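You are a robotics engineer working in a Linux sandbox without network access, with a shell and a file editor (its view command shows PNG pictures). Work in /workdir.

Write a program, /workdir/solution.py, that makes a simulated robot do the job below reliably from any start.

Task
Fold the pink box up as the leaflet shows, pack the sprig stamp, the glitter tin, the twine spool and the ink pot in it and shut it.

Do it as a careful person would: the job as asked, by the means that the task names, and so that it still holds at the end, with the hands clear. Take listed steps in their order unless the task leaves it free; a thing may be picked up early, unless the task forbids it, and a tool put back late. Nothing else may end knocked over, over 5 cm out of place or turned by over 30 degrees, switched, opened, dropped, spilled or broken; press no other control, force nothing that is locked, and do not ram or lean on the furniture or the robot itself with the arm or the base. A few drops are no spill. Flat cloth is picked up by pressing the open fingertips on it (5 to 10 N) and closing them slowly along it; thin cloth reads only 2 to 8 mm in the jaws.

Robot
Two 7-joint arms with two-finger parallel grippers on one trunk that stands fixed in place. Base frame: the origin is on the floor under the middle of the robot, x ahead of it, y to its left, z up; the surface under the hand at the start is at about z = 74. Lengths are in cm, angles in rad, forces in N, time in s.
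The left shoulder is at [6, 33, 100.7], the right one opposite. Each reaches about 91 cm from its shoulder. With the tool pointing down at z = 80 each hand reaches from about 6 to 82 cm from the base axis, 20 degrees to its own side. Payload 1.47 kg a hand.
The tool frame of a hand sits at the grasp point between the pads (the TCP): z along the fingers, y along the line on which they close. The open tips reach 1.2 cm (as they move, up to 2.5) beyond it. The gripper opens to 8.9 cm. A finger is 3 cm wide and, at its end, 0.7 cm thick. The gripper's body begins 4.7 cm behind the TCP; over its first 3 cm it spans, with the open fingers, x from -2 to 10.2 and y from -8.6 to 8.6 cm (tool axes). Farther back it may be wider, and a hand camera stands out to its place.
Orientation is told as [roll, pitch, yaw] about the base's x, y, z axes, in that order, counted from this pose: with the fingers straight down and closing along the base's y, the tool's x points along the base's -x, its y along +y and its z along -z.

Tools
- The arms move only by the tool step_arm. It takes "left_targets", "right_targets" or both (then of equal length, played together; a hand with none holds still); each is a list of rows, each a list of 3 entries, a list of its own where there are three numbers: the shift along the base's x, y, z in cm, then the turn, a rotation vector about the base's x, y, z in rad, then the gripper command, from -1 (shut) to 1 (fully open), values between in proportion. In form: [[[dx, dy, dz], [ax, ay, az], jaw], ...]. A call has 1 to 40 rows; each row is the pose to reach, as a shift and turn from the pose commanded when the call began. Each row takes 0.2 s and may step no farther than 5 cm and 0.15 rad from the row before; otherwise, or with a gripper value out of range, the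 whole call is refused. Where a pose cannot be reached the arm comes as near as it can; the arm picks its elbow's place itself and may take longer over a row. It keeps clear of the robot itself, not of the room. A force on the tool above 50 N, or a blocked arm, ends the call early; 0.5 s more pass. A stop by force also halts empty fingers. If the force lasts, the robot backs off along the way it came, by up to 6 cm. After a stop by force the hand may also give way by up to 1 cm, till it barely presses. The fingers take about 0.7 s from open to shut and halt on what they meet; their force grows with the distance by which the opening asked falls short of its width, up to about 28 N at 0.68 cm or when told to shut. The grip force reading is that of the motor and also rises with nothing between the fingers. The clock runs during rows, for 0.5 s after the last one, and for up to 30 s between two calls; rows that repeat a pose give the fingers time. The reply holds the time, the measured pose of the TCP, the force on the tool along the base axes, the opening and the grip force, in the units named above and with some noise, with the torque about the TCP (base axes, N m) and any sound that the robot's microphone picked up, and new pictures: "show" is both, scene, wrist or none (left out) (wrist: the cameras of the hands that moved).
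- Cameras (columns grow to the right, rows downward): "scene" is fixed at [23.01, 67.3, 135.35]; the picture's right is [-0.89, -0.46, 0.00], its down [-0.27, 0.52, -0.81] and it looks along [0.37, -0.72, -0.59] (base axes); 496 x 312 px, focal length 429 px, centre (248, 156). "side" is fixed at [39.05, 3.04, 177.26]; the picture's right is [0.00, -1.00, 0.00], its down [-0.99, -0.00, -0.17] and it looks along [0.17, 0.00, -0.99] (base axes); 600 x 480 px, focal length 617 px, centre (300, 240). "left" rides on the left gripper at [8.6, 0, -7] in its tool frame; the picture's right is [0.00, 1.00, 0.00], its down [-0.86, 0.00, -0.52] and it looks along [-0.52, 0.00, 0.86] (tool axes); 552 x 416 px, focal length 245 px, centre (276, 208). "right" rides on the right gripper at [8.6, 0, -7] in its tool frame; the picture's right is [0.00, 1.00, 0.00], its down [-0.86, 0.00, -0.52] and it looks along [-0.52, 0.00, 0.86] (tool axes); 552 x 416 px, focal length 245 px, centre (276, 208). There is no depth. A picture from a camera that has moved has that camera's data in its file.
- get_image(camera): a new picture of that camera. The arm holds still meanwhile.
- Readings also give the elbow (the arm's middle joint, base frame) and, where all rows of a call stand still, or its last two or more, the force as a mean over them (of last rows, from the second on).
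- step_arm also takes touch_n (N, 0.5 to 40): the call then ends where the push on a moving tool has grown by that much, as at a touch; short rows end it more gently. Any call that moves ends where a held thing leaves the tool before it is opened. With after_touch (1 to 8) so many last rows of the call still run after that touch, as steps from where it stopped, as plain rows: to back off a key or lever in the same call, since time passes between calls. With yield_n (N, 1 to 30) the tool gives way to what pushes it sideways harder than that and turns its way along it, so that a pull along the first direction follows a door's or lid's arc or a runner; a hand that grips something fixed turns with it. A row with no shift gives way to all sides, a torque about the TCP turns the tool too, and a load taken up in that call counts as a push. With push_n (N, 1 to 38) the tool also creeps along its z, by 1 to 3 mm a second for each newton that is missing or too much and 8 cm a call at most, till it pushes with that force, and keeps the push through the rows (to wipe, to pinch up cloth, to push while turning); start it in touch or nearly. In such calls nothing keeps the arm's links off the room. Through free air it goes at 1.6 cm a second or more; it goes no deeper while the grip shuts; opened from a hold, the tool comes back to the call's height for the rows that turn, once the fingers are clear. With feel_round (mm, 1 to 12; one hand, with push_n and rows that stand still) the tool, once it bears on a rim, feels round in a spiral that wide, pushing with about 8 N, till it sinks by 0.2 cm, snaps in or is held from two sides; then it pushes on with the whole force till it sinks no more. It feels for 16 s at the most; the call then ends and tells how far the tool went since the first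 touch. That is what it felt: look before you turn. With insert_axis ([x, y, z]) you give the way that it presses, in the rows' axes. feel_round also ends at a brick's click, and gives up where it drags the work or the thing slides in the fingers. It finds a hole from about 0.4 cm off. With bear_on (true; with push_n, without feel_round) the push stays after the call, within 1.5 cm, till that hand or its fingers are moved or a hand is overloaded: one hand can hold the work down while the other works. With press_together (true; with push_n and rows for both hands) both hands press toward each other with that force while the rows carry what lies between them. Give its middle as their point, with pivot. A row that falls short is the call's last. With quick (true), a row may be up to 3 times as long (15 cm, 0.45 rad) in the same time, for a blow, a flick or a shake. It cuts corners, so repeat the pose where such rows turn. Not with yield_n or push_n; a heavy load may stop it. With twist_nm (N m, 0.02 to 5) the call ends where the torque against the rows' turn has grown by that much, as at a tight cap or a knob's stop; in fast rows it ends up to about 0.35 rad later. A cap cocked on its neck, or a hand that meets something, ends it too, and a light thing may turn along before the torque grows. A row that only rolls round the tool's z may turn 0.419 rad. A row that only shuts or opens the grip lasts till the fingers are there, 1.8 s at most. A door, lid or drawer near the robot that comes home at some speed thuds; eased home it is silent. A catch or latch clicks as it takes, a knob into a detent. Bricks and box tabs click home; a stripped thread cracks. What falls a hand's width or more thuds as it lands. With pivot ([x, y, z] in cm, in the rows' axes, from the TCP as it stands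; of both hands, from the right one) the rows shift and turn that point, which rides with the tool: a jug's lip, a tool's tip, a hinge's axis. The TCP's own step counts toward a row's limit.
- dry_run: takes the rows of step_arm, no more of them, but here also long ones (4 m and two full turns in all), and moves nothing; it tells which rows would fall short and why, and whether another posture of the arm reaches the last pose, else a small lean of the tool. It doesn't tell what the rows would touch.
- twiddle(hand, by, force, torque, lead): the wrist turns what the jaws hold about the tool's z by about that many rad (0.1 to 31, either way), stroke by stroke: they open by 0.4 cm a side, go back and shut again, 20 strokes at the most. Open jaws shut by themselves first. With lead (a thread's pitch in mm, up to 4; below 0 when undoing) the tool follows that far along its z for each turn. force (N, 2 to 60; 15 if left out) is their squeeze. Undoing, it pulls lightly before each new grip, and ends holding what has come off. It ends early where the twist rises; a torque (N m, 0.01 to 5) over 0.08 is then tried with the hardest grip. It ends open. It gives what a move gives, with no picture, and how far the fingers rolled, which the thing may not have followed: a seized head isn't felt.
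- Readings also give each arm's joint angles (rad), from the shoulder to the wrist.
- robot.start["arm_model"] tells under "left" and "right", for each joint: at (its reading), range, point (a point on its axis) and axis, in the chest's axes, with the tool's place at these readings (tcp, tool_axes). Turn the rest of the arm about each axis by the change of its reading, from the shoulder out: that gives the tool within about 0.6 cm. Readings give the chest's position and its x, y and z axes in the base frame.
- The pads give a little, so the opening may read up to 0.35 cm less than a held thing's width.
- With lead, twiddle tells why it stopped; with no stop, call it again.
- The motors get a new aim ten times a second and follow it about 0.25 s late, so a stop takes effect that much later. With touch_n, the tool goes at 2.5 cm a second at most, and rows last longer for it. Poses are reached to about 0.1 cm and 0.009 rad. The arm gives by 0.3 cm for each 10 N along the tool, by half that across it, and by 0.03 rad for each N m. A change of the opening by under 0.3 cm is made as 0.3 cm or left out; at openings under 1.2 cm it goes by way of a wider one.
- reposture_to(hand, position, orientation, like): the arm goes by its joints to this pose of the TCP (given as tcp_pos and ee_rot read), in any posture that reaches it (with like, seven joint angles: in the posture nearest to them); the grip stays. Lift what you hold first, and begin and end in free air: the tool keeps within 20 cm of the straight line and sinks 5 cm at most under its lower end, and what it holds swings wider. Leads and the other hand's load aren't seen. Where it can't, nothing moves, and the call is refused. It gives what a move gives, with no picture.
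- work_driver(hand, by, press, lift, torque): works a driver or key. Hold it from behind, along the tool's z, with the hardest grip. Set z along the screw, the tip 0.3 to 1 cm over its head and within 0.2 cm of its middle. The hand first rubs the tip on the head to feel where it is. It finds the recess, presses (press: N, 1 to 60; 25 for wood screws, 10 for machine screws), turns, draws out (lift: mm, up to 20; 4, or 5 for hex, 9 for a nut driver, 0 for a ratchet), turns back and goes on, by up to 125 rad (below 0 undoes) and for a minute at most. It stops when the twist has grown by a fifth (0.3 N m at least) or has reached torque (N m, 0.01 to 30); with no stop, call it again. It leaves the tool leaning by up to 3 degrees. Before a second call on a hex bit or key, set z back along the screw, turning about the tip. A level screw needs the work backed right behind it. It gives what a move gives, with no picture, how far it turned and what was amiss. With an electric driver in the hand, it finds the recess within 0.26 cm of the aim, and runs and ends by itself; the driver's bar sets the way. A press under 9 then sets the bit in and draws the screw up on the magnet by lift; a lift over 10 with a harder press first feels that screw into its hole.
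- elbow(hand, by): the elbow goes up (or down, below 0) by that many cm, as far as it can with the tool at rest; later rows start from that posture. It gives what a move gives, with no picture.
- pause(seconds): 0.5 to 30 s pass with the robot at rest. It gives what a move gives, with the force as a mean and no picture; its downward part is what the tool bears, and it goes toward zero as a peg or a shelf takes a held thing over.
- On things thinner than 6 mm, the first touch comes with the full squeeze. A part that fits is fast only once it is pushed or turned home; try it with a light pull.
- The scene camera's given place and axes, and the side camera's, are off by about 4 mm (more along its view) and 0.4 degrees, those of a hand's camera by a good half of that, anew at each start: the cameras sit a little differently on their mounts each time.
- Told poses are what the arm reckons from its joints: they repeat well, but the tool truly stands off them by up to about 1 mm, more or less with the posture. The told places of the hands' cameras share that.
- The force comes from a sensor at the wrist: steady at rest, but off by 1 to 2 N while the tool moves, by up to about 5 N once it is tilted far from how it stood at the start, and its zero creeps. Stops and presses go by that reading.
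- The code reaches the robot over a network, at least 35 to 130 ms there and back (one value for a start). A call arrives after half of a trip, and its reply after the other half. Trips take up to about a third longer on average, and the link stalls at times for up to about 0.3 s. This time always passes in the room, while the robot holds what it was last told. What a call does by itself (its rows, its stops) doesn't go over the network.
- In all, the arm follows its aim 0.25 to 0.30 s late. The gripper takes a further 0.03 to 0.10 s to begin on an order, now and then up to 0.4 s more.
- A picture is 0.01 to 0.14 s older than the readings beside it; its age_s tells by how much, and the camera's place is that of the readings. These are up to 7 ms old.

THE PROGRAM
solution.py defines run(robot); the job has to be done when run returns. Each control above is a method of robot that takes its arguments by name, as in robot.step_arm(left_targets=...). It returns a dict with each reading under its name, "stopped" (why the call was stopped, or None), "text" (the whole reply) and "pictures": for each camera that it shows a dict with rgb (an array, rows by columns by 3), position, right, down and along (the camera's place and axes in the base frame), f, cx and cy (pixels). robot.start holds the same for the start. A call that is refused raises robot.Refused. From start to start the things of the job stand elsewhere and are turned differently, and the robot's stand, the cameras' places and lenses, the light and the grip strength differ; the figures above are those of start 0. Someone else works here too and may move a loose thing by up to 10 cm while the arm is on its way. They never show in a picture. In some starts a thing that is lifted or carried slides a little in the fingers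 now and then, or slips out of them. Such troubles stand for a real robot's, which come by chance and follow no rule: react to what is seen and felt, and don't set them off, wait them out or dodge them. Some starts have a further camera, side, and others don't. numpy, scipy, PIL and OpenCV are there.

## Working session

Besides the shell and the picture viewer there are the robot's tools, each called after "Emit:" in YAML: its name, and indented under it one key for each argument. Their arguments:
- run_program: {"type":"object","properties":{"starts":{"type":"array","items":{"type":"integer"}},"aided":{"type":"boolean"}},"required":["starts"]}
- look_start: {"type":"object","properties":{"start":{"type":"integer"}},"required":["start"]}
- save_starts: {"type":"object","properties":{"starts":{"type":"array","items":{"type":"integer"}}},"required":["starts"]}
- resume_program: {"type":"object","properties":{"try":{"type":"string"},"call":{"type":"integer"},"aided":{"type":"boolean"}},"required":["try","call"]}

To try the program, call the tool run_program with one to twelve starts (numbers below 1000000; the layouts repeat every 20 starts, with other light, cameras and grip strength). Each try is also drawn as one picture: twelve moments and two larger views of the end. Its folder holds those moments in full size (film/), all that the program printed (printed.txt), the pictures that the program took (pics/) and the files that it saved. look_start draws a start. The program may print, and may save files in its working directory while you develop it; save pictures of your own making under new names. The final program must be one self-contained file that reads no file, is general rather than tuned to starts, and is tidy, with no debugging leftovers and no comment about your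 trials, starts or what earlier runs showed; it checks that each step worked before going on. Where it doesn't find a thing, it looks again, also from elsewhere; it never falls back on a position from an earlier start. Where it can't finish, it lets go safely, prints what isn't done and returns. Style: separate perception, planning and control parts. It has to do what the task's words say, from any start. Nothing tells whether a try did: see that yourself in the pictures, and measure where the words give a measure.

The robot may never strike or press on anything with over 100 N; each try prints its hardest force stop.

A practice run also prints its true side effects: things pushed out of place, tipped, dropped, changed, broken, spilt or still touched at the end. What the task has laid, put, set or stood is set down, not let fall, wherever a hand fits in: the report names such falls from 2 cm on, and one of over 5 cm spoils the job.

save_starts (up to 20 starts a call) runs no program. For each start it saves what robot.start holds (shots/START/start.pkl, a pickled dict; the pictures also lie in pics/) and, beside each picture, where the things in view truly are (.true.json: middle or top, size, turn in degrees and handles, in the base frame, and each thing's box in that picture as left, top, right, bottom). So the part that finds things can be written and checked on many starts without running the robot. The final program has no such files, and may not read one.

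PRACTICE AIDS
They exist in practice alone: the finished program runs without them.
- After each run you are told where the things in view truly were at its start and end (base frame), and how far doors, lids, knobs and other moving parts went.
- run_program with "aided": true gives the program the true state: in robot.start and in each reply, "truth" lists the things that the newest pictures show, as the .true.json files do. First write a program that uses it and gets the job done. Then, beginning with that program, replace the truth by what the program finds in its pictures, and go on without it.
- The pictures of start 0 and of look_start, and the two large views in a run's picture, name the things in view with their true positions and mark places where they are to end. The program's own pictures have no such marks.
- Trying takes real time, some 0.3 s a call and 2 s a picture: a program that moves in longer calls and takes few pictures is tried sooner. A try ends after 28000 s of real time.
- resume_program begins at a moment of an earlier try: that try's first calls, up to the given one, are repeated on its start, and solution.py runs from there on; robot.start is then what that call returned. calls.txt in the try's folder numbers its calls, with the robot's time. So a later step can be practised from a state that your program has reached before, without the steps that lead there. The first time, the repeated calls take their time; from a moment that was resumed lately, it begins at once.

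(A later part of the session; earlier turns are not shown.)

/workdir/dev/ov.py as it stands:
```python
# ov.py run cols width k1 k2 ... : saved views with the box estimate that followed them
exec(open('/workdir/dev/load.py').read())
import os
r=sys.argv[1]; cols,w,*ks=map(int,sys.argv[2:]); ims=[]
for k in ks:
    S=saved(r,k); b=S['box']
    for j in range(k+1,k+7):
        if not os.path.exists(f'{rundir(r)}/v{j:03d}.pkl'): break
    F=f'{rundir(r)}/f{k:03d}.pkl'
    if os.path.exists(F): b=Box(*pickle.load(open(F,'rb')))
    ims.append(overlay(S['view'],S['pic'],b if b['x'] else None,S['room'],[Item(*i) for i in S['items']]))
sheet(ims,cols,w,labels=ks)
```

```bash
cd /workdir; cat src/e_control.py src/f_bench.py; cat src/a_geometry.py
```

```text
# ======================================================================================
# Control
# ======================================================================================

class Setback(Exception):
    """A step did not go as planned; it may be tried again."""


class Arms:
    """Moves the hands along paths of absolute poses and keeps the readings."""
    JOINT_STIFFNESS = vec(1250, 1200, 750, 810)
    EASY_POSTURE = [0.2, -0.3, 0.0, 2.0, 0.0, 1.6, -2.8]

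    def __init__(self, robot):
        self.robot = robot
        self.model = robot.start['arm_model']
        self.readings = robot.start
        self.sounds = ''
        self.aim = {hand: self.pose(hand) for hand in HANDS}

    def pose(self, hand):
        rotation = Rotation.from_euler('xyz', self.readings[hand + '_ee_rot']).as_matrix() @ TOOL_DOWN
        opening = float(np.clip(self.readings[hand + '_opening'], 0, OPEN))
        return Pose(vec(*self.readings[hand + '_tcp_pos']), rotation, opening)

    def force(self, hand):
        return vec(*self.readings[hand + '_wrist_force'])

    def shoulder(self, hand):
        return vec(*self.readings['chest position']) + self.model[hand]['point'][0]

    def give(self, hand):
        """How far the tool yields for each newton on it, from the springiness of the first four joints."""
        model, matrix, shift, joints = self.model[hand], np.eye(3), np.zeros(3), []
        for point, axis, zero, angle in zip(model['point'], model['axis'], model['at'],
                                            self.readings[hand + '_joint angles']):
            point, axis = matrix @ point + shift, unit(matrix @ axis)
            joints.append((point, axis))
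            turn = spin(axis * (angle - zero))
            matrix, shift = turn @ matrix, turn @ (shift - point) + point
        tcp = matrix @ model['tcp'] + shift
        jacobian = np.array([np.cross(axis, tcp - point) for point, axis in joints[:4]]).T
        return jacobian * (0.01 / self.JOINT_STIFFNESS) @ jacobian.T + 0.025 * np.eye(3)

    def strain(self, hand):
        """The force on the tool as told by how far it stands off its aim; it has no drift."""
        return np.linalg.solve(self.give(hand), self.pose(hand).position - self.aim[hand].position)

    def _note(self, reply):
        self.readings = reply
        self.sounds += ' '.join(re.findall(r'heard:.*', reply['text']))

    def _rows(self, paths):
        """Paths of equal length in steps that are allowed; an expected load is met by aiming into it."""
        rows, last = {hand: [] for hand in paths}, {hand: self.aim[hand] for hand in paths}
        give = {hand: self.give(hand) for hand in paths}
        for index in range(max(map(len, paths.values()), default=0)):
            goals = {hand: path[min(index, len(path) - 1)] for hand, path in paths.items()}
            goals = {hand: goal if goal.load is None else shifted(goal, -give[hand] @ goal.load)
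                     for hand, goal in goals.items()}
            turns = {hand: turn_between(last[hand].rotation, goals[hand].rotation) for hand in paths}
            shifts = {hand: goals[hand].position - last[hand].position for hand in paths}
            count = 1 + int(max(max(np.linalg.norm(shifts[hand]) / 4.5, np.linalg.norm(turns[hand]) / 0.145)
                                for hand in paths))
            for hand in paths:
                rows[hand] += [Pose(last[hand].position + shifts[hand] * t, spin(turns[hand] * t) @ last[hand].rotation,
                                    goals[hand].opening) for t in np.arange(1, count + 1) / count]
            last = goals
        return rows

    def _targets(self, rows):
        return {hand + '_targets': [[(pose.position - self.aim[hand].position).tolist(),
                                     turn_between(self.aim[hand].rotation, pose.rotation).tolist(),
                                     float(np.clip(pose.opening / 4.445 - 1, -1, 1))] for pose in poses]
                for hand, poses in rows.items()}

    def move_both(self, paths, touch=None, holding=False):
        """Plays the paths together. Returns whether they ended at a touch, where one is asked for.

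        A row that is out of reach is skipped. So is a stop for a card edge that slides off the fingers.
        """
        rows, hitches = self._rows(paths), 0
        while any(rows.values()):
            part = {hand: poses[:40] for hand, poses in rows.items()}
            self._note(self.robot.step_arm(**self._targets(part), **({'touch_n': touch} if touch else {})))
            reason, before = self.readings['stopped'], dict(self.aim)
            short = dict(re.findall(r'(left|right) hand out of reach.*?row (\d+)', self.readings['text']))
            row = re.search(r'row (\d+)', reason or '')
            done = min(map(int, [*short.values(), *(row.groups() if row else ()), *map(len, part.values())]))
            self.aim.update({hand: poses[done - 1] for hand, poses in part.items()})
            for hand in HANDS if reason else short:
                self.aim[hand] = self.pose(hand)._replace(opening=self.aim[hand].opening)
            if reason and touch and 'as much as was asked' in reason:
                return True
            hitches += bool(reason or short)
            if hitches > 10 or (reason and (holding or 'left the tool' not in reason)):
                raise Setback(reason or 'a hand does not reach that far')
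            if reason:
                rows = {hand: rows[hand][done - 1:] if hand in rows else [before[hand]] for hand in HANDS}
            else:
                rows = {hand: poses[done:] for hand, poses in rows.items()}
            rows = self._rows(rows)
        return False

    def move(self, hand, path, **options):
        return self.move_both({hand: path}, **options)

    def glide(self, paths, holding=False):
        """A move through free air: the hands have to arrive, and their aim is trued to the readings."""
        self.move_both({hand: path + path[-1:] for hand, path in paths.items()}, holding=holding)
        for hand, path in paths.items():
            pose, goal = self.pose(hand), path[-1]
            off = np.linalg.norm(pose.position - goal.position)
            twisted = np.linalg.norm(turn_between(goal.rotation, pose.rotation))
            if off > 0.15 or twisted > 0.015:
                self.aim[hand] = pose._replace(opening=goal.opening)
            if off > 2.0 or twisted > 0.25:
                raise Setback(f'the {hand} hand fell short by {off:.1f} cm and {twisted:.2f} rad')

    def bear_down(self, hand, force):
        """Adds to a downward push what it lacks of the force."""
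        for _ in range(3):
            missing = force - self.force(hand)[2]
            if missing > 3:
                self.move(hand, [self.aim[hand]._replace(load=UP * min(missing, 12))] * 3)

    def reaches(self, hand, path, skips=0):
        """Whether the arm can follow a path from where it is to its end, but for so many rows."""
        coarse = path[:-1][::1 + len(path) // 36] + path[-1:]
        short = re.search(r'short: row ([\d, ]+)', self.robot.dry_run(**self._targets({hand: coarse}))['text'])
        rows = re.findall(r'\d+', short.group(1)) if short else []
        return len(rows) <= skips and str(len(coarse)) not in rows

    def is_wound(self, hand):
        return np.abs(np.subtract(self.readings[hand + '_joint angles'], self.EASY_POSTURE)).max() > 0.5

    def unwind(self, hand, goal):
        """High over the table: goes to a pose by the joints, which ends in an easy posture."""
        angles = Rotation.from_matrix(goal.rotation @ TOOL_DOWN).as_euler('xyz')
        self._note(self.robot.elbow(hand=hand, by=10))
        with suppress(self.robot.Refused):
            self._note(self.robot.reposture_to(hand=hand, position=goal.position.tolist(),
                                               orientation=angles.tolist(), like=self.EASY_POSTURE))
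        self.aim[hand] = self.pose(hand)

    def wait(self, seconds):
        self._note(self.robot.pause(seconds=seconds))


class Eyes:
    """Takes pictures and turns them into views."""

    def __init__(self, robot, arms):
        self.robot, self.arms = robot, arms
        self.cameras = {name: Camera() for name in robot.start['pictures']}

    def view(self, name):
        picture = self.robot.get_image(camera=name)['pictures'][name]
        return View(picture, self.cameras[name], self.arms.pose(name) if name in HANDS else None,
                    [self.arms.pose(hand) for hand in HANDS if hand != name])


class Bench:
    """What is known about the table, and the moves and looks that all steps share."""
    SEARCH_POSES = [(52, 36, 34, 15, 0), (44, 16, 34, 0, -8), (56, 22, 30, 35, -10)]

    def __init__(self, robot):
        self.arms = Arms(robot)
        self.eyes = Eyes(robot, self.arms)
        self.room = None
        self.box = Box({'x': 0.0, 'y': 0.0, 'yaw': 90.0})
        self.items = []
        self.packed = False

    @property
    def front_hand(self):
        return 'right' if sin(self.box['yaw']) > 0 else 'left'

    @property
    def lid_hand(self):
        return 'left' if sin(self.box['yaw']) > 0 else 'right'

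    def obstacles(self, without=None):
        return Obstacles(self.room, self.box, [item for item in self.items if item is not without])

    def way_to(self, hand, goal):
        start = self.arms.aim[hand]
        if self.room:
            return travel_path(hand, start, goal, self.obstacles())
        return through(hand, [start, at_height(start, 32), goal])

    def is_resting(self, hand):
        return np.linalg.norm(self.arms.aim[hand].position - rest_pose(hand).position) < 1

    def travel(self, hand, goal):
        """Goes to a pose through free air; by way of the resting place if the arm's posture calls for it."""
        if not (self.is_resting(hand) or self.arms.reaches(hand, self.way_to(hand, goal), skips=3)):
            self.rest(hand)
        self.arms.glide({hand: self.way_to(hand, goal)})

    def rest(self, *hands):
        """An arm that cannot turn its hand to the resting pose rises straight up and goes on by its joints."""
        arms = self.arms
        ways = {hand: self.way_to(hand, rest_pose(hand)) for hand in hands if not self.is_resting(hand)}
        stuck = [hand for hand, way in ways.items() if not arms.reaches(hand, way, skips=3)]
        ways.update({hand: [at_height(arms.aim[hand], 33)] for hand in stuck})
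        arms.move_both({hand: dwell(way, 1) for hand, way in ways.items()})
        for hand in ways:
            if arms.pose(hand).position[2] > TABLE_Z + 25 and (hand in stuck or arms.is_wound(hand)):
                arms.unwind(hand, rest_pose(hand))
        arms.glide({hand: [rest_pose(hand)] for hand in stuck})

    def overviews(self):
        """Yields a growing list of views: from the resting hands, then from elsewhere."""
        self.rest(*HANDS)
        views = [self.eyes.view(hand) for hand in HANDS]
        yield views
        for x, y, height, yaw, pitch in self.SEARCH_POSES:
            for hand, s in HANDS.items():
                goal = Pose(vec(x, s * y, TABLE_Z + height), orientation(s * yaw, pitch), OPEN)
                self.arms.glide({hand: between(hand, self.arms.aim[hand], goal)})
                views = views + [self.eyes.view(hand)]
                self.rest(hand)
            yield views
        yield views + [self.eyes.view(name) for name in self.eyes.cameras if name not in HANDS]

    def survey(self, *choices):
        """Finds the table, the box and the items afresh. Each list of choices names creases to measure."""
        spreads = {'x': 2.0, 'y': 2.0, 'yaw': 6.0, **{name: 12.0 for options in choices for name in options[0]}}
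        missing = 'the table or the leaflet'
        for views in self.overviews():
            self.room = self.room or find_room(views)
            if not self.room:
                continue
            finder, missing = BoxFinder(views, self.room), 'the box'
            box = finder.by_area(self.box, spreads, choices)
            if finder.agreement(box) < 0.93:
                guesses = [box.moved(0, -3), box.moved(0, 3), finder.anywhere(self.box)]
                box = max([box] + [finder.by_area(guess, spreads, choices) for guess in guesses], key=finder.agreement)
            fit = finder.by_edges(box, box, spreads)
            if fit.agreement < 0.75:
                continue
            self.box, missing = Box(fit.box.values), 'an item'
            if self.packed:
                return
            self.items = find_items(views, self.room)
            if len(self.items) == len(ITEMS):
                return
        raise Setback(missing + ' is not to be seen')

    def look(self, hand, *choices, drift=0.5):
        """Trues the box's place by a hand's camera, and measures the creases that the choices name."""
        creases = [name for options in choices for name in options[0]]
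        spreads = {'x': drift, 'y': drift, 'yaw': 3 * drift, **dict.fromkeys(creases, 10.0)}
        finder = BoxFinder([self.eyes.view(hand)], self.room)
        rough = finder.by_area(self.box, spreads, choices)
        fit = finder.by_edges(rough, self.box.having({name: rough[name] for name in creases}), spreads)
        if fit.agreement < 0.75 or np.linalg.norm(fit.box.origin - self.box.origin) > 2.5:
            raise Setback('the box is not where it was')
        self.box = fit.box
        return fit

    def expect(self, creases):
        self.box = self.box.having(creases)

    def let_up(self, hand, height=6.0):
        self.arms.move(hand, easing_off(self.arms.pose(hand)._replace(opening=self.arms.aim[hand].opening), height))

    def calibrate(self, hand):
        """Finds how a hand's camera sits on its mount, from views of the flat blank from several sides."""
        self.rest(*HANDS)
        s, camera, views = HANDS[hand], self.eyes.cameras[hand], [self.eyes.view(hand)]
        for x, y, height, yaw, pitch in ((-6, 10, 20, 0, 15), (-2, 2, 16, 90, 20), (-8, 8, 14, 170, 12)):
            self.travel(hand, Pose(vec(self.box['x'] + x, s * y, TABLE_Z + height), orientation(s * yaw, pitch), OPEN))
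            views.append(self.eyes.view(hand))
        self.rest(hand)
        fit = BoxFinder(views, self.room).by_edges(self.box, self.box, {'x': 1.0, 'y': 1.0, 'yaw': 3.0}, [camera])
        if min(BoxFinder([view], self.room).agreement(fit.box) for view in views[1:]) < 0.85:
            camera.mount = np.zeros(6)
            raise Setback('the views of the blank disagree')
        self.box = fit.box
"""Folds the pink mailer box, packs the four craft items in it and shuts it.

Parts: geometry, perception, planning, control and the job itself.
Lengths are in cm, forces in N and angles in degrees. The box frame has its origin on the table
under the middle of the base, u across the blank (away from the robot), v toward the lid and z up.
"""
import re
from collections import namedtuple
from contextlib import suppress

import cv2
import numpy as np
from scipy.spatial import cKDTree
from scipy.spatial.transform import Rotation

# ======================================================================================
# Geometry
# ======================================================================================

TABLE_Z = 74.0
TABLE_DEPTH = 59.0
CARD = 0.3
HALF = CARD / 2
OPEN = 8.89
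HANDS = {'left': 1, 'right': -1}
SIDES = {'far': 1, 'near': -1}
TOOL_DOWN = np.diag([-1.0, 1.0, -1.0])

Pose = namedtuple('Pose', 'position rotation opening load', defaults=[None])
Panel = namedtuple('Panel', 'parent hinge outward outline')
Shape = namedtuple('Shape', 'width length height round')

ITEMS = {
    'sprig stamp': Shape(4.0, 5.5, 2.2, False),
    'glitter tin': Shape(4.3, 4.3, 2.0, True),
    'twine spool': Shape(3.4, 3.4, 2.0, True),
    'ink pot': Shape(3.6, 3.6, 2.1, True),
}


def vec(*values):
    return np.array(values, float)


def sin(angle):
    return np.sin(np.radians(angle))


def cos(angle):
    return np.cos(np.radians(angle))


def unit(v):
    return np.asarray(v, float) / np.linalg.norm(v)


def wrap(angle, period=360.0):
    return (angle + period / 2) % period - period / 2


def spin(rotvec):
    return Rotation.from_rotvec(rotvec).as_matrix()


def about_z(angle):
    return np.array([[cos(angle), -sin(angle), 0], [sin(angle), cos(angle), 0], [0, 0, 1]])


def turn_between(start, end):
    return Rotation.from_matrix(end @ start.T).as_rotvec()


def tip_reach(opening):
    """How far the finger tips stand beyond the TCP: the finger links swing on an arc."""
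    return np.sqrt(5.5 ** 2 - (opening / 2 - 0.9) ** 2) - 3.004


def block(xs, ys, zs, pitch=2.0):
    """A grid of points that fills a cuboid."""
    axes = [np.linspace(lo, hi, int(abs(hi - lo) / pitch) + 2) for lo, hi in (xs, ys, zs)]
    return np.stack(np.meshgrid(*axes), -1).reshape(-1, 3)


def footprint(shape, yaw):
    """Points round an item's foot; yaw is that of its long side."""
    if shape.round:
        ring = [(cos(a), sin(a), 0) for a in range(0, 360, 20)]
    else:
        ring = [(a, b, 0) for a in (-1, 0, 1) for b in (-1, 0, 1)]
    return np.array(ring) * (shape.length / 2, shape.width / 2, 0) @ about_z(yaw).T


def finger_parts(opening):
    """Convex point clouds of the fingers and their knuckles, in the tool frame."""
    tip, pad = tip_reach(opening), opening / 2
    parts = []
    for s in (-1, 1):
        parts.append(np.vstack([block((-1.6, 1.6), (s * pad, s * (pad + 0.7)), (tip - 0.9, tip)),
                                block((-1.6, 1.6), (s * pad, s * (pad + 1.4)), (tip - 4.6, tip - 0.9))]))
        parts.append(np.vstack([block((-1.9, 1.9), (s * pad, s * (pad + 2.0)), (tip - 6.0, tip - 4.6)),
                                block((-1.9, 1.9), (s * pad, s * (0.77 * pad + 5.2)), (tip - 9.5, tip - 6.0))]))
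    return parts


HAND_BODY = [block((-3.8, 3.8), (-6.0, 6.0), (-17.0, -7.0)),
             block((2.0, 10.2), (-3.0, 3.0), (-11.0, -4.7)),
             block((-5.5, 5.0), (-5.0, 5.0), (-32.0, -11.0), 3.0)]


def hand_parts(pose):
    """Convex point clouds of a hand at a pose, in the base frame; the fingers come first."""
    return [part @ pose.rotation.T + pose.position for part in finger_parts(pose.opening) + HAND_BODY]


def _blank():
    def mirrored(half):
        return half + [(-u, v) for u, v in reversed(half)]

    panels = {
        'base': Panel(None, (0, 8.17), (0, -1), mirrored([(8.65, 8.17), (8.65, -8.15)])),
        'front wall': Panel('base', (0, -8.15), (0, -1), mirrored([(8.7, -8.15), (8.7, -12.65)])),
        'wall top': Panel('front wall', (0, -12.65), (0, -1), mirrored([(8.3, -12.65), (8.3, -13.33)])),
        'inner wall': Panel('wall top', (0, -13.33), (0, -1), mirrored(
            [(8.4, -13.33), (8.0, -17.62), (6.3, -17.62), (6.3, -17.92), (3.0, -17.92), (3.0, -17.62)])),
        'back wall': Panel(None, (0, 8.17), (0, 1), mirrored([(8.6, 8.17), (8.6, 12.67)])),
        'lid': Panel('back wall', (0, 12.67), (0, 1), mirrored([(8.3, 12.67), (8.3, 27.97)])),
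        'flap': Panel('lid', (0, 27.97), (0, 1), mirrored([(7.7, 27.97), (6.58, 31.64)])),
    }
    for name, s in SIDES.items():
        def sided(points):
            return [(s * u, v) for u, v in points]

        side = name + ' side'
        panels[side] = Panel('base', (s * 8.65, 0), (s, 0), sided(
            [(8.65, -7.82), (13.14, -7.82), (13.14, 7.82), (8.65, 7.82)]))
        panels[name + ' front ear'] = Panel(side, (0, -7.82), (0, -1), sided(
            [(9.0, -7.82), (12.95, -7.82), (12.95, -11.62), (11.95, -13.67), (9.0, -13.67)]))
        panels[name + ' back ear'] = Panel(side, (0, 7.82), (0, 1), sided(
            [(9.0, 7.82), (12.95, 7.82), (12.95, 11.12), (11.93, 13.06), (9.0, 13.06)]))
        panels[name + ' wing'] = Panel('lid', (s * 8.2, 0), (s, 0), sided(
            [(8.2, 13.35), (9.45, 13.65), (10.45, 14.85), (11.15, 15.85), (11.9, 17.4), (11.9, 25.9), (8.2, 27.3)]))
    return {name: Panel(p.parent, vec(*p.hinge, HALF), vec(*p.outward, 0),
                        np.array([(u, v, HALF) for u, v in p.outline])) for name, p in panels.items()}


PANELS = _blank()
UP = vec(0, 0, 1)


class Box:
    """Where the box lies (x, y, and yaw of its v axis) and the angle of the crease of each panel.

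    The base counts as a panel that can tip up about its back crease.
    """

    def __init__(self, values, handed=None):
        self.values = {**dict.fromkeys(PANELS, 0.0), **values}
        yaw = self.values['yaw']
        self.handed = handed or (1 if sin(yaw) > 0 else -1)
        self.origin = vec(self.values['x'], self.values['y'], TABLE_Z)
        self.axes = np.stack([self.handed * vec(sin(yaw), -cos(yaw), 0), vec(cos(yaw), sin(yaw), 0), UP], 1)

    def __getitem__(self, name):
        return self.values[name]

    def having(self, values):
        return Box({**self.values, **values}, self.handed)

    def moved(self, u, v):
        x, y, _ = self.to_world((u, v, 0))
        return self.having({'x': x, 'y': y})

    def to_world(self, points):
        return np.asarray(points, float) @ self.axes.T + self.origin

    def to_box(self, points):
        return (np.asarray(points, float) - self.origin) @ self.axes

    def placements(self):
        """For each panel, the matrix and shift that carry flat-blank points into the base frame."""
        placed = {None: (self.axes, self.origin)}
        for name, panel in PANELS.items():
            matrix, shift = placed[panel.parent]
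            angle = self.values[name]
            if angle:
                o = panel.outward
                fold = (np.eye(3) + (cos(angle) - 1) * (np.outer(o, o) + np.outer(UP, UP))
                        + sin(angle) * (np.outer(UP, o) - np.outer(o, UP)))
                matrix, shift = matrix @ fold, shift + matrix @ (panel.hinge - fold @ panel.hinge)
            placed[name] = matrix, shift
        return placed

    def outlines(self, eye=None):
        """The outline of each panel in the base frame; with an eye, that of the face turned to it."""
        placed, result = self.placements(), {}
        for name, panel in PANELS.items():
            matrix, shift = placed[name]
            result[name] = panel.outline @ matrix.T + shift
            if eye is not None:
                result[name] += matrix[:, 2] * HALF * np.sign((eye - result[name][0]) @ matrix[:, 2])
        return result


class Leaflet:
    """The standing leaflet: the middle of its bottom edge and its yaw. It leans back."""
    WIDTH, SLOPE, LEAN = 42.4, 30.4, 30.0

    def __init__(self, x, y, yaw):
        self.origin, self.axes = vec(x, y, TABLE_Z), about_z(yaw)

    def on_board(self, points):
        """Base-frame places of (across, up the slope) points."""
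        across, up = np.asarray(points, float).T
        return np.stack([up * sin(self.LEAN), across, up * cos(self.LEAN)], 1) @ self.axes.T + self.origin

    def board(self, margin=0.0):
        a, h = self.WIDTH / 2 + margin, self.SLOPE + margin
        return self.on_board([(-a, -margin), (a, -margin), (a, h), (-a, h)])

    def distance(self, points):
        """How far each point stays outside the leaflet and the room behind it."""
        depth, across, z = ((np.atleast_2d(points) - self.origin) @ self.axes).T
        return np.max([z * sin(self.LEAN) - depth * cos(self.LEAN), np.abs(across) - self.WIDTH / 2,
                       z - self.SLOPE * cos(self.LEAN)], 0)


class Room(namedtuple('Room', 'edge right left leaflet')):
    """The x of the table's near edge, the y of its two ends, and the leaflet. A wall stands behind."""

    def on_table(self, point, margin=0.0):
        return (self.edge + margin < point[0] < self.edge + TABLE_DEPTH - margin
                and self.right + margin < point[1] < self.left - margin)

    def distance(self, points):
        return np.minimum(self.leaflet.distance(points), self.edge + TABLE_DEPTH - np.atleast_2d(points)[:, 0])

    def backdrop(self):
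        """The leaflet, the wall and the floor, as polygons."""
        wall = [(self.edge + TABLE_DEPTH, y, TABLE_Z + z) for y, z in ((-200, 0), (200, 0), (200, 99), (-200, 99))]
        floor = [(self.edge - gap, y, TABLE_Z) for gap, y in ((9, -200), (9, 200), (200, 200), (200, -200))]
        return [self.leaflet.board(1.0), np.array(wall), np.array(floor)]
```

```bash
cd /workdir; cat dev/harness.py; cat runs/085_start36/log.txt | cut -c1-220 | head -150
```

```text
# ---------------- development harness (not part of the final program) ----------------
import pickle, os, json, traceback, time
np.set_printoptions(precision=2, suppress=True, linewidth=200)
_log = open('log.txt', 'a'); _print = print
def print(*a, **k):
    _print(*a, **k, file=_log, flush=True)
    if DEV.get('loud') or not str(a[0]).startswith(('  ', '==')): _print(*a, **k)
class Spy:
    def __init__(s, r, n0=0):
        s.r = r; s.start = dict(r.start); s.Refused = r.Refused; s.n = n0; s.truth = {}; s.fresh = {}; s.k = 0; s.t = 0; s.tries = 0
        if 'arm_model' not in s.start: s.start['arm_model'] = pickle.load(open('/workdir/shots/1/start.pkl', 'rb'))['arm_model']; s.start['pictures'] = dict.fromkeys(('left', 'right', 'scene'))
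        for t in r.start.get('truth') or []: s.truth[t['name']] = t
    def __getattr__(s, name):
        if name.startswith('__') or name == 'r': raise AttributeError(name)
        f = getattr(s.r, name)
        def call(**k):
            try: rep = f(**k)
            except s.Refused as e: s.n += 1; print(f'   [{s.n}] {name} REFUSED', str(e)[:200]); raise
            s.n += 1; s.t = rep.get('time_s', s.t)
            if name == 'get_image':
                for t in rep.get('truth') or []: s.truth[t['name']] = t; s.fresh[t['name']] = t
                s.pic = rep['pictures'][k['camera']]
            ex = ' | '.join(l for l in rep['text'].split('\n') if not l.startswith(('time_s', 'left_', 'right_', 'chest', 'truth', 'left joints', 'right joints')) and 'as much as was asked' not in l and not l.startswith('stops so far'))
            if name == 'dry_run':
                if DEV.get('dry'): print('   dry:', ex[:260])
            elif name == 'reposture_to': print(f'   [{s.n}] reposture', k['hand'], np.array(rep[k['hand'] + '_joint angles']), ex[:100])
            elif name != 'get_image' and ex.strip(): print(f'   [{s.n}] {ex[:260]}')
            return rep
        return call
def short(n): return n.replace('near ', 'N').replace('far ', 'F').replace('front ear', 'fe').replace('back ear', 'be').replace(' ', '_')
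def true_angles(spy, box):
    out = {}
    for n, t in spy.fresh.items():
        if 'now' in t and n.startswith('pink box'):
            k = n[9:].replace('lid wing', 'wing').replace('lid flap', 'flap')
            if k.split()[0] in ('left', 'right'): k = ('far ' if box.to_box(t['pivot'])[0] > 0 else 'near ') + k.split(' ', 1)[1]
            out[k] = t['now']
    return out
def compare(spy, box, names=()):
    t = spy.truth.get('pink box'); s = ''
    if t and 'pink box' in spy.fresh: s = f"err uv {box.to_box(t['centre'])[:2] * -1} yaw {wrap(box['yaw'] - 90 - t['yaw']):.1f}"
    A = true_angles(spy, box)
    s += ' ' + ' '.join(f"{short(n)}={box[n]:.0f}/" + (f'{A[n]:.0f}' if n in A else '?') for n in PANELS if n in names or (n in A and abs(A[n] - box[n]) > 6))
    return s
def install(spy):
    def keep(box, k0):
        for k in range(k0 + 1, spy.k + 1): pickle.dump((box.values, box.handed), open(f'f{k:03d}.pkl', 'wb'))
    oview, olook, osurvey, ocal, opick = Eyes.view, Bench.look, Bench.survey, Bench.calibrate, Carrier.pick
    def view(self, name):
        v = oview(self, name); spy.k += 1
        if DEV.get('keep', True):
            with open(f'v{spy.k:03d}.pkl', 'wb') as f: pickle.dump(dict(name=name, pic={**spy.pic, 'rgb': np.asarray(spy.pic['rgb'], np.uint8)}, rd={k: x for k, x in self.arms.readings.items() if k not in ('pictures', 'text', 'truth')}, truth=dict(spy.fresh), n=spy.n, **state(spy.job)), f)
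        return v
    def look(self, hands, *a, **k):
        creases = [n for o in a for n in o[0]]
        spy.fresh = {}; k0 = spy.k
        try: fit = olook(self, hands, *a, **k)
        except Setback as e: print(f'  look v{spy.k} FAILED', e, compare(spy, self.box, creases or ())); raise
        print(f'  look v{spy.k} c{spy.n} {"F" if hands == self.front_hand else "L"} ag {fit.agreement:.2f} sd {max(fit.spread["x"], fit.spread["y"]):.2f}', compare(spy, self.box, creases or ()), *(f'±{fit.spread[n]:.0f}' for n in creases or ()))
        keep(self.box, k0); return fit
    def survey(self, *a, **k):
        creases = [n for o in a for n in o[0]]
        spy.fresh = {}; k0 = spy.k; r = osurvey(self, *a, **k); keep(self.box, k0)
        def e(i):
            t = spy.truth.get(i.name); return f'{i.name.split()[1][:3]}{i.position[:2].round()}' + (f'e{np.linalg.norm(i.position[:2] - t["centre"][:2]):.1f}' if t else '') + f'/{i.score:.2f}'
        print(f'  survey v{spy.k} box {self.box.origin[:2].round(1)} {self.box["yaw"]:.1f}', compare(spy, self.box, creases or ()), *(map(e, self.items) if spy.step in (0, 5) else ())); return r
    def calibrate(self, hand):
        spy.fresh = {}; k0 = spy.k; ocal(self, hand); keep(self.box, k0); print(f'  calib v{spy.k}', compare(spy, self.box), self.eyes.cameras[hand].mount, 'edge %.1f ends %.0f %.0f' % self.room[:3], self.room.leaflet.origin[:2])
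    def pick(self, item):
        hand, i, g = opick(self, item); t = spy.truth.get(i.name)
        print(f'  pick v{spy.k} {hand} {i.name} {i.position[:2]} yaw {g.yaw:.0f} tilt {g.tilt:.0f} w {self.arms.pose(hand).opening:.2f}', t and i.position[:2] - t['centre'][:2]); return hand, i, g
    Eyes.view, Bench.look, Bench.survey, Bench.calibrate, Carrier.pick = view, look, survey, calibrate, pick
def state(job):
    b = job.bench
    return dict(room=b.room and (b.room[:3], b.room.leaflet.origin, b.room.leaflet.axes), box=(b.box.values, b.box.handed), items=[tuple(i) for i in b.items],
                cams={n: (c.mount, c.white) for n, c in b.eyes.cameras.items()}, packed=b.packed, sounds=b.arms.sounds, aim={h: tuple(p) for h, p in b.arms.aim.items()})
def restore(job, S):
    b = job.bench
    if S['room']:
        lf = Leaflet(0, 0, 0); lf.origin, lf.axes = S['room'][1:]; b.room = Room(*S['room'][0], lf)
    b.box = Box(*S['box']); b.items = [Item(*i) for i in S['items']]
    for n, (m, w) in S['cams'].items(): c = b.eyes.cameras.setdefault(n, Camera()); c.mount, c.white = m, w
    b.packed = S['packed']; b.arms.sounds = S['sounds']; b.arms.aim = {h: Pose(*p) for h, p in S['aim'].items()}
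def run(robot):
    S = DEV.get('state') and pickle.load(open(DEV['state'], 'rb'))
    spy = Spy(robot, S['n'] if S else 0); job = spy.job = Job(spy); install(spy); steps = Job.steps
    if S: restore(job, S)
    if S and 'index' not in S:
        job.bench.box = Box(*pickle.load(open(DEV['state'][:-8] + 'f' + DEV['state'][-7:], 'rb'))); spy.step = -1
    if DEV.get('snippet'):
        try: exec(open(DEV['snippet']).read(), dict(globals(), job=job, spy=spy, bench=job.bench, arms=job.bench.arms, folder=job.folder, F=job.bench.front_hand, L=job.bench.lid_hand))
        except Exception: print(traceback.format_exc()[-900:])
        if 'then' not in DEV: return
    first = DEV.get('then', S['index'] if S and 'index' in S else 0)
    def wrapped(self):
        def wrap_step(i, title, f):
            def g():
                if not os.path.exists(f's{i}.pkl'):
                    job.bench.arms.wait(0.5); pickle.dump(dict(index=i, n=spy.n, **state(job)), open(f's{i}.pkl', 'wb'))
                spy.tries += 1
                if i > DEV.get('last', 99) or spy.tries > i - first + 1 + DEV.get('retries', 99): raise SystemExit
                spy.step = i; print(f'== {i} {title} (call {spy.n}, t {spy.t:.0f})'); return f()
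            return g
        return [(t, wrap_step(i, t, f), *rest) for i, (t, f, *rest) in enumerate(steps(self))][first:]
    Job.steps = wrapped
    try: job.run()
    except SystemExit: pass
    except Exception: print(traceback.format_exc()[-900:])
    print(f'end call {spy.n} t {spy.t:.0f} views {spy.k}')
def peek(spy, job, tag='', cam=None):
    b = job.bench; a = b.arms; spy.fresh = {}; spy.get_image(camera=cam or b.front_hand); A = true_angles(spy, b.box); t = spy.fresh.get('pink box')
    def hand(h): p = a.pose(h); return f"{b.box.to_box(p.position + p.rotation[:, 2] * tip_reach(p.opening))} w{p.opening:.2f} f{(a.force(h) @ b.box.axes).round(0)}"
    print(tag, 'F', hand(b.front_hand), 'L', hand(b.lid_hand), ' '.join(f'{short(n)}={A[n]:.0f}' for n in PANELS if n in A and any(k in n for k in DEV.get('show', ('',)))), t and b.box.to_box(t['centre'])[:2])
== 2 raise the sides and roll the front wall in (call 260, t 538)
   [263] left hand out of reach, approached as far as the arm can: row 1
   [264] reposture left [ 0.2  -0.33 -0.05  1.97  0.03  1.63 -2.81] 
  survey v2 box [54.3  4.1] 273.0 err uv [0.1  0.06] yaw 0.0 front_wall=46/49 wall_top=58/47 inner_wall=48/44 Fside=52/? Nside=55/55
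  look v3 c269 F ag 0.99 sd 0.05 err uv [-0.05 -0.09] yaw 0.0 wall_top=58/47
  survey v5 box [54.   3.9] 271.8 err uv [0.03 0.14] yaw -0.2 front_wall=33/39 wall_top=55/57 inner_wall=53/51 Fside=53/? Nside=53/53
  look v6 c278 L ag 0.99 sd 0.06 err uv [0.12 0.19] yaw -0.1 
  look v7 c281 F ag 0.99 sd 0.06 err uv [-0.11 -0.06] yaw -0.3 front_wall=38/39 wall_top=51/57 inner_wall=56/51 Fside=55/53 Nside=51/53 ±1 ±2 ±2 ±6 ±7
  look v8 c287 F ag 0.98 sd 0.05 err uv [-0.1  -0.09] yaw -0.2 front_wall=14/13 wall_top=29/33 inner_wall=42/40 Fside=54/53 Nside=52/53 ±1 ±3 ±2 ±7 ±6
  look v9 c290 F ag 1.00 sd 0.03 err uv [-0.12 -0.08] yaw -0.1 Nside=53/53 ±1
  look v10 c299 L ag 1.00 sd 0.07 err uv [0.14 0.  ] yaw -0.2 Fside=53/53 Nside=92/92 ±1 ±9
  look v11 c304 F ag 0.99 sd 0.04 err uv [-0.09 -0.05] yaw -0.1 Fside=53/53 ±1
  look v12 c310 F ag 0.97 sd 0.08 err uv [-0.08 -0.13] yaw -0.0 front_wall=15/13 wall_top=28/33 inner_wall=42/40 Fside=93/92 Nside=92/92 ±3 ±1 ±2 ±7 ±6
  look v13 c316 F ag 0.97 sd 0.09 err uv [-0.14 -0.2 ] yaw 0.0 front_wall=23/24 wall_top=53/44 inner_wall=42/50 Fside=93/92 Fbe=91/84 Nside=92/92 Nbe=90/84 ±2 ±1 ±2 ±7 ±6
Could not raise the sides and roll the front wall in yet: the fingers did not close on the front wall
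   [326] right hand out of reach, approached as far as the arm can: row 1
   [327] reposture right [ 0.2  -0.33 -0.05  1.97  0.03  1.63 -2.81] 
== 2 raise the sides and roll the front wall in (call 327, t 698)
  survey v15 box [54.6  1.8] 269.2 err uv [0.05 0.09] yaw 0.2 front_wall=26/32 wall_top=49/35 inner_wall=46/56 Fside=52/? Nside=52/54
  look v16 c332 F ag 0.98 sd 0.04 err uv [-0.11 -0.13] yaw 0.1 front_wall=26/32 wall_top=49/35 inner_wall=46/56
  survey v18 box [54.2  3.2] 269.9 err uv [ 0.07 -0.  ] yaw -0.1 front_wall=25/31 wall_top=51/35 inner_wall=45/56 Fside=52/? Nside=53/54
  look v19 c341 L ag 0.99 sd 0.04 err uv [0.13 0.  ] yaw -0.2 inner_wall=45/56
  look v20 c344 F ag 0.99 sd 0.06 err uv [-0.09 -0.06] yaw -0.2 front_wall=29/31 wall_top=47/35 inner_wall=43/56 Fside=54/54 Nside=53/54 ±1 ±2 ±1 ±5 ±5
  look v21 c350 F ag 0.97 sd 0.06 err uv [-0.11 -0.06] yaw -0.3 front_wall=21/13 wall_top=38/26 inner_wall=36/43 Fside=54/54 Nside=53/54 ±1 ±2 ±2 ±10 ±10
  look v22 c353 F ag 0.98 sd 0.06 err uv [-0.12 -0.98] yaw -0.2 front_wall=21/13 wall_top=38/26 inner_wall=36/43 Nside=53/54 ±1
  look v23 c362 L ag 1.00 sd 0.06 err uv [ 0.14 -0.03] yaw -0.3 front_wall=21/13 wall_top=38/26 inner_wall=36/43 Fside=54/54 Nside=88/87 ±1 ±8
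  look v24 c367 F ag 0.98 sd 0.05 err uv [ 0.2  -0.95] yaw 0.3 front_wall=21/13 wall_top=38/26 inner_wall=36/43 Fside=60/54 ±1
  look v25 c373 F ag 0.95 sd 0.08 err uv [-0.01 -0.08] yaw -0.0 front_wall=19/13 wall_top=122/26 inner_wall=98/43 Fside=88/92 Nside=90/92 ±0 ±1 ±2 ±10 ±10
   [374] stopped in row 7 (left hand): the force on the tool passed its limit at 102 N (the readings are from after the stop); the commanded pose is now the measured one
Could not raise the sides and roll the front wall in yet: stopped in row 7 (left hand): the force on the tool passed its limit at 102 N (the readings are from after the stop); the commanded pose is now the measured one
end call 378 t 806 views 25
```

```bash
cd /workdir; sed -n 1,275p src/b_perception.py; cat dev/load.py
```

```text
# ======================================================================================
# Perception
# ======================================================================================

Item = namedtuple('Item', 'name position yaw score')
Fit = namedtuple('Fit', 'box agreement spread')


class Camera:
    """What has been learnt about one camera: its error on the mount and the table's colour in it."""
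    MOUNT_SPREAD = (0.25, 0.25, 0.3, 0.25, 0.25, 0.25)

    def __init__(self):
        self.mount = np.zeros(6)
        self.white = None


class View:
    """One picture with its geometry, its colour maps and a mask of what the hands hide."""

    def __init__(self, picture, camera, own=None, others=()):
        self.camera = camera
        self.told_eye = np.array(picture['position'], float)
        self.told_axes = np.array([picture['right'], picture['down'], picture['along']], float).T
        self.focal = float(picture['f'])
        self.centre = vec(picture['cx'], picture['cy']) - 0.5
        rgb = cv2.GaussianBlur(np.asarray(picture['rgb'], np.float32), (0, 0), 0.7)
        self.size = rgb.shape[:2]
        self._mask_hands(rgb, own, others)
        if camera.white is None:
            camera.white = self._table_colour(rgb)
        self._map_colours(rgb)

    def placement(self, mount=None):
        mount = self.camera.mount if mount is None else mount
        return self.told_eye + self.told_axes @ mount[:3], self.told_axes @ spin(np.radians(mount[3:]))

    def pixels(self, points, mount=None):
        eye, axes = self.placement(mount)
        return self._flatten((points - eye) @ axes)

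    def _flatten(self, local):
        return local[..., :2] / np.maximum(local[..., 2:], 1e-3) * self.focal + self.centre

    def ground(self, pixel, height):
        """The point at a height above the table that is seen at a pixel."""
        eye, axes = self.placement()
        ray = axes @ np.append((pixel - self.centre) / self.focal, 1)
        return eye + ray * (TABLE_Z + height - eye[2]) / min(ray[2], -1e-3)

    def sample(self, image, pixels):
        flat = np.clip(pixels, -9, 9999).reshape(-1, 2).astype(np.float32)
        grid = np.resize(flat, (-(-len(flat) // 1000) * 1000, 2)).reshape(-1, 1000, 2)
        values = cv2.remap(np.asarray(image, np.float32), grid, None, cv2.INTER_LINEAR)
        return values.ravel()[:len(flat)].reshape(pixels.shape[:-1])

    def paint(self, polygons, shrink=1):
        """A mask of flat polygons, cut off where they pass behind the camera."""
        eye, axes = self.placement()
        mask = np.zeros((self.size[0] // shrink, self.size[1] // shrink), np.uint8)
        for polygon in polygons:
            local = (polygon - eye) @ axes
            if local[:, 2].min() < 1:
                kept = []
                for a, b in zip(local, np.roll(local, -1, 0)):
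                    if a[2] >= 1:
                        kept.append(a)
                    if (a[2] >= 1) != (b[2] >= 1):
                        kept.append(a + (b - a) * (1 - a[2]) / (b[2] - a[2]))
                local = np.array(kept)
            if len(local) > 2:
                corners = (self._flatten(local) + 0.5) / shrink - 0.5
                cv2.fillPoly(mask, [np.round(corners * 8).astype(np.int32)], 1, shift=3)
        return mask

    def paint_hulls(self, clouds):
        eye, axes = self.placement()
        mask = np.zeros(self.size, np.uint8)
        for cloud in clouds:
            local = (cloud - eye) @ axes
            local = local[local[:, 2] > 1]
            if len(local) > 2:
                hull = cv2.convexHull(np.round(self._flatten(local) * 8).astype(np.int32))
                cv2.fillConvexPoly(mask, hull, 1, shift=3)
        return mask

    def _mask_hands(self, rgb, own, others):
        clouds = [part for pose in others for part in hand_parts(pose)]
        hidden = self.paint_hulls(clouds + (hand_parts(own)[:4] if own else []))
        if own:
            hidden[int(0.88 * self.size[0]):] = 1
        self.clear = cv2.dilate(hidden, np.ones((11, 11), np.uint8)) == 0
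        self.clear[[0, -1], :] = self.clear[:, [0, -1]] = False

    def _table_colour(self, rgb):
        """The least red part of the surface before the robot is the bare table."""
        pixels = self.pixels(block((44, 62), (-45, 45), (TABLE_Z, TABLE_Z), 1.0))
        pixels = pixels[self.sample(self.clear, pixels) > 0.99]
        smooth = cv2.GaussianBlur(rgb, (0, 0), 2.0)
        colours = np.stack([self.sample(smooth[..., k], pixels) for k in range(3)], 1)
        order = np.argsort(colours[:, 0] / (colours[:, 1] + 1))
        return np.median(colours[order[len(order) // 20:len(order) // 3]], 0)

    def _map_colours(self, rgb):
        """The card is the table's grey with a third more red, as far as the picture has room for it."""
        white = self.camera.white
        red, green, blue = (rgb * (white[1] / white) + 4).transpose(2, 0, 1).astype(np.float32)
        self.redder, self.bluer = np.log(red / green), np.log(blue / green)
        self.light = green / np.float32(white[1])
        self.clipped = rgb[..., 0] > 250
        headroom = np.log((255 * white[1] / white[0] + 4) / green).astype(np.float32)
        hue_fits = np.clip((self.bluer + 0.17) / 0.1, 0, 1) * np.clip((0.33 - self.bluer) / 0.1, 0, 1)
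        self.chroma = (red - green) * hue_fits
        self.pink = np.clip(self.redder / np.clip(headroom, 0.03, 0.24), 0, 1) * hue_fits
        self.warm = self.bluer < -0.12
        self.purple = (self.bluer > 0.28) & (self.redder > 0.03)
        self.grey = (np.abs(self.redder) < 0.07) & (np.abs(self.bluer) < 0.09) & (self.light > 0.5)
        self.trust = self.clear * np.clip(headroom / 0.05, 0, 1) * (self.light > 0.25)

    def evidence(self, room):
        """At half size: +1 where the card is seen, -1 where it is seen not to be, else 0."""
        votes = np.clip(self.pink * 3 - 1.4, -1, 1) * self.trust * ~(self.warm | self.purple)
        on_leaflet = np.minimum(votes, 0) * self.paint([room.leaflet.board()])
        votes = np.where(self.paint(room.backdrop()), on_leaflet, votes).astype(np.float32)
        return cv2.resize(votes, (self.size[1] // 2, self.size[0] // 2), interpolation=cv2.INTER_AREA)


def climb(score, start, steps, rounds=4):
    """Pattern search over the named values; the steps halve with each round."""
    best, top = dict(start), score(start)
    for shrink in 2.0 ** np.arange(rounds):
        for _ in range(25):
            before = top
            for name, step in steps.items():
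                for change in (step / shrink, -step / shrink):
                    trial = {**best, name: best[name] + change}
                    value = score(trial)
                    if value > top:
                        best, top = trial, value
                        break
            if top == before:
                break
    return best, top


def sweep(name, high=112, low=0):
    """The angles at which a crease is looked for."""
    return [{name: float(angle)} for angle in range(low, high + 1, 8)]


class BoxFinder:
    """Fits the jointed model of the box to views: first by area, then by the edges of its silhouette."""

    def __init__(self, views, room):
        self.views = views
        self.votes = [view.evidence(room) for view in views]
        self.eyes = [view.placement()[0] for view in views]
        self.card_seen = sum(float(np.maximum(votes, 0).sum()) for votes in self.votes) + 1

    def agreement(self, box):
        """1 when the model covers all the pink and nothing else."""
        return sum(float(votes[view.paint(box.outlines(eye).values(), 2) > 0].sum())
                   for view, votes, eye in zip(self.views, self.votes, self.eyes)) / self.card_seen

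    def anywhere(self, model):
        """Searches the whole table for a box with the model's creases."""
        spots = [view.ground(np.median(np.argwhere(votes > 0.5), 0)[::-1] * 2, CARD)
                 for view, votes in zip(self.views, self.votes) if (votes > 0.5).sum() > 100]
        if not spots:
            return model
        middle = np.mean(spots, 0)
        offset = model.to_box(np.vstack(list(model.outlines().values())))[:, 1].mean()
        results = [climb(lambda values: self.agreement(model.having(values)),
                         {'x': middle[0] - offset * cos(yaw), 'y': middle[1] - offset * sin(yaw), 'yaw': yaw},
                         {'x': 4.0, 'y': 4.0, 'yaw': 12.0}) for yaw in range(15, 360, 30)]
        return Box({**model.values, **max(results, key=lambda result: result[1])[0]})

    def by_area(self, box, spreads, choices):
        """Takes the best of each list of choices for the creases, then adjusts all that has a spread."""
        def score(values):
            strain = sum(min(((values[name] - box[name]) / spread) ** 2, 9) for name, spread in spreads.items())
            return self.agreement(box.having(values)) - 2e-4 * strain

        best = {name: box[name] for name in spreads}
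        for _ in range(2 if choices else 1):
            for options in choices:
                best = max([best] + [{**best, **option} for option in options], key=score)
            best = climb(score, best, {name: min(spread, 8.0) for name, spread in spreads.items()}, 3)[0]
        return box.having(best)

    def by_edges(self, box, expected, spreads, cameras=()):
        """Gauss-Newton fit of the named values, and of the mounts of the cameras that are given."""
        names = list(spreads)
        prior = np.concatenate([[expected[name] for name in names], np.zeros(6 * len(cameras))])
        sigma = np.concatenate([list(spreads.values()), Camera.MOUNT_SPREAD * len(cameras)])
        state = np.concatenate([[box[name] for name in names]] + [camera.mount for camera in cameras])

        def unpack(values):
            return box.having(dict(zip(names, values))), dict(zip(cameras, values[len(names):].reshape(-1, 6)))

        for window in (9, 6, 4, 3, 3):
            marks = [self._edge_marks(view, unpack(state)[0], window) for view in self.views]

            def misses(values):
                trial, mounts = unpack(values)
                placed, parts = trial.placements(), [np.zeros(0)]
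                for view, view_marks in zip(self.views, marks):
                    for name, flat, normal, seen in view_marks:
                        pixels = view.pixels(flat @ placed[name][0].T + placed[name][1], mounts.get(view.camera))
                        parts.append((pixels - seen) @ normal)
                return np.concatenate(parts)

            miss = misses(state)
            slopes = np.stack([(misses(state + 0.02 * e) - miss) / 0.02 for e in np.eye(len(state))], 1)
            weight = 0.25 / (1 + (miss / (window / 4)) ** 2)
            pull = 1 / (sigma ** 2 + ((state - prior) / 2) ** 2)
            stiffness = slopes.T @ (slopes * weight[:, None]) + np.diag(pull)
            state = state - np.linalg.solve(stiffness, slopes.T @ (weight * miss) + pull * (state - prior))
            for camera, mount in unpack(state)[1].items():
                camera.mount = mount
        fitted = unpack(state)[0]
        return Fit(fitted, self.agreement(fitted), dict(zip(names, np.sqrt(np.diag(np.linalg.inv(stiffness))))))

    @staticmethod
    def _edge_marks(view, box, window):
        """For each panel edge on the silhouette: points along it, its normal and where the pink ends."""
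        eye, axes = view.placement()
        faces, placed = box.outlines(eye), box.placements()
        covered = view.paint(faces.values())
        offsets = np.arange(-window - 3, window + 3.01, 0.5)
        kernel = np.concatenate([np.arange(1, 6), np.arange(5, 0, -1) * -1]) / 15
        marks = []
        for name, face in faces.items():
            matrix, shift = placed[name]
            for a, b in zip(face, np.roll(face, -1, 0)):
                count = int(np.linalg.norm(b - a) / 0.6)
                points = a + (b - a) * ((np.arange(count) + 0.5) / max(count, 1))[:, None]
                points = points[(points - eye) @ axes[:, 2] > 3]
                if len(points) < 2:
                    continue
                pixels = view.pixels(points)
                along = pixels[-1] - pixels[0]
                normal = vec(along[1], -along[0]) / (np.linalg.norm(along) + 1e-9)
                inward = np.cross(matrix[:, 2], b - a)
                inward = inward * np.sign(inward @ (face.mean(0) - a))
                if (view.pixels(points[0] + 0.1 * unit(inward)) - pixels[0]) @ normal > 0:
                    normal = -normal
                probes = pixels[:, None] + offsets[:, None] * normal
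                inside = view.sample(covered, probes)
                usable = ((view.sample(view.clear, probes).min(1) > 0.5)
                          & (inside[:, (offsets > 2) & (offsets < 6)].max(1) < 0.5)
                          & (inside[:, (offsets < -1) & (offsets > -4)].min(1) > 0.5))
                if not usable.any():
                    continue
                chroma, pink = view.sample(view.chroma, probes[usable]), view.sample(view.pink, probes[usable])
                drop = np.lib.stride_tricks.sliding_window_view(chroma, len(kernel), 1) @ kernel
                rows, peak = np.arange(len(drop)), np.clip(drop.argmax(1), 1, drop.shape[1] - 2)
                left, top, right = (drop[rows, peak + k] for k in (-1, 0, 1))
                found = ((top > 3) & (top >= left) & (top >= right)
                         & (pink[rows, peak] > 0.55) & (pink[rows, peak + len(kernel) - 1] < 0.45))
                where = offsets[peak] + 2.25 + 0.25 * (right - left) / (2 * top - left - right + 1e-6)
                if found.any():
                    marks.append((name, (points[usable][found] - shift) @ matrix, normal,
                                  (pixels[usable] + where[:, None] * normal)[found]))
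        return marks


def find_room(views):
    """Finds the table's edges in a plan of 1 cm cells, and then the leaflet. None if either is not seen."""
    xs, ys = np.arange(14.0, 80.0), np.arange(-60.0, 61.0)
    cells = np.stack(np.meshgrid(xs, ys, [TABLE_Z], indexing='ij'), -1)[:, :, 0]
    seen = surface = 0
    for view in views:
import glob,json,pickle,sys,time
for f in sorted(glob.glob('/workdir/src/*.py')): exec(compile(open(f).read(),f,'exec'))
np.set_printoptions(precision=2,suppress=True,linewidth=200)
from PIL import Image
def pose_of(rd,h): return Pose(np.array(rd[h+'_tcp_pos']),Rotation.from_euler('xyz',rd[h+'_ee_rot']).as_matrix()@TOOL_DOWN,max(0,rd[h+'_opening']))
def view_of(pic,rd,name,cam): return View(pic,cam,pose_of(rd,name) if name in HANDS else None,[pose_of(rd,h) for h in HANDS if h!=name])
def truth_of(s):
    T={}
    for f in glob.glob(f'/workdir/shots/{s}/pics/*.true.json'):
        for t in json.load(open(f))['things']: T[t['name']]=t
    return T
def rundir(r):
    r,_,s=str(r).partition(':'); return glob.glob(f'/workdir/runs/{int(r):03d}_start{s or chr(42)}')[0]
def saved(r,k,cams=None):
    S=pickle.load(open(f'{rundir(r)}/v{k:03d}.pkl','rb')); c=(cams or {}).get(S['name'])
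    if c is None: c=Camera(); c.mount,c.white=S['cams'][S['name']]
    S['view']=view_of(S['pic'],S['rd'],S['name'],c); S['box']=Box(*S['box'])
    if S['room']:
        lf=Leaflet(0,0,0); lf.origin,lf.axes=S['room'][1:]; S['room']=Room(*S['room'][0],lf)
    return S
def overlay(view,pic,box=None,room=None,items=(),k=2):
    im=cv2.resize(np.asarray(pic['rgb'],np.uint8),None,fx=k,fy=k,interpolation=cv2.INTER_CUBIC)
    m=cv2.resize(view.clear.astype(np.uint8),None,fx=k,fy=k,interpolation=0); cv2.drawContours(im,cv2.findContours(m,cv2.RETR_LIST,2)[0],-1,(255,255,0),1)
    eye,ax=view.placement()
    def poly(P,c):
        for a,b in zip(P,np.roll(P,-1,0)):
            q=a+(b-a)*np.linspace(0,1,12)[:,None]; q=q[(q-eye)@ax[:,2]>1]
            if len(q)>1: cv2.polylines(im,[np.round(((view.pixels(q)+.5)*k-.5)*8).astype(np.int32)],False,c,1,cv2.LINE_AA,3)
    if box:
        for P in box.outlines(eye).values(): poly(P,(0,60,255))
    if room: poly(room.leaflet.board(),(0,160,0))
    for s in items:
        P=footprint(ITEMS[s.name],s.yaw)+s.position+UP*ITEMS[s.name].height; poly(P[cv2.convexHull(view.pixels(P).astype(np.float32),returnPoints=False).ravel()],(0,160,0))
    return im
def sheet(ims,cols,w,out='/workdir/v/m.png',labels=None):
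    ims=[cv2.resize(i,(w,int(w*416/552)),interpolation=cv2.INTER_AREA) for i in ims]
    for i,l in zip(ims,labels or []): cv2.putText(i,str(l),(4,18),0,.6,(255,255,0),2)
    ims+=[ims[0]*0]*(-len(ims)%cols)
    Image.fromarray(np.vstack([np.hstack(ims[i:i+cols]) for i in range(0,len(ims),cols)])).save(out)
```

```bash
cd /workdir; python3 dev/ov.py 85:36 3 500 21 22 23 24 25 13
```

```text
(no output)
```

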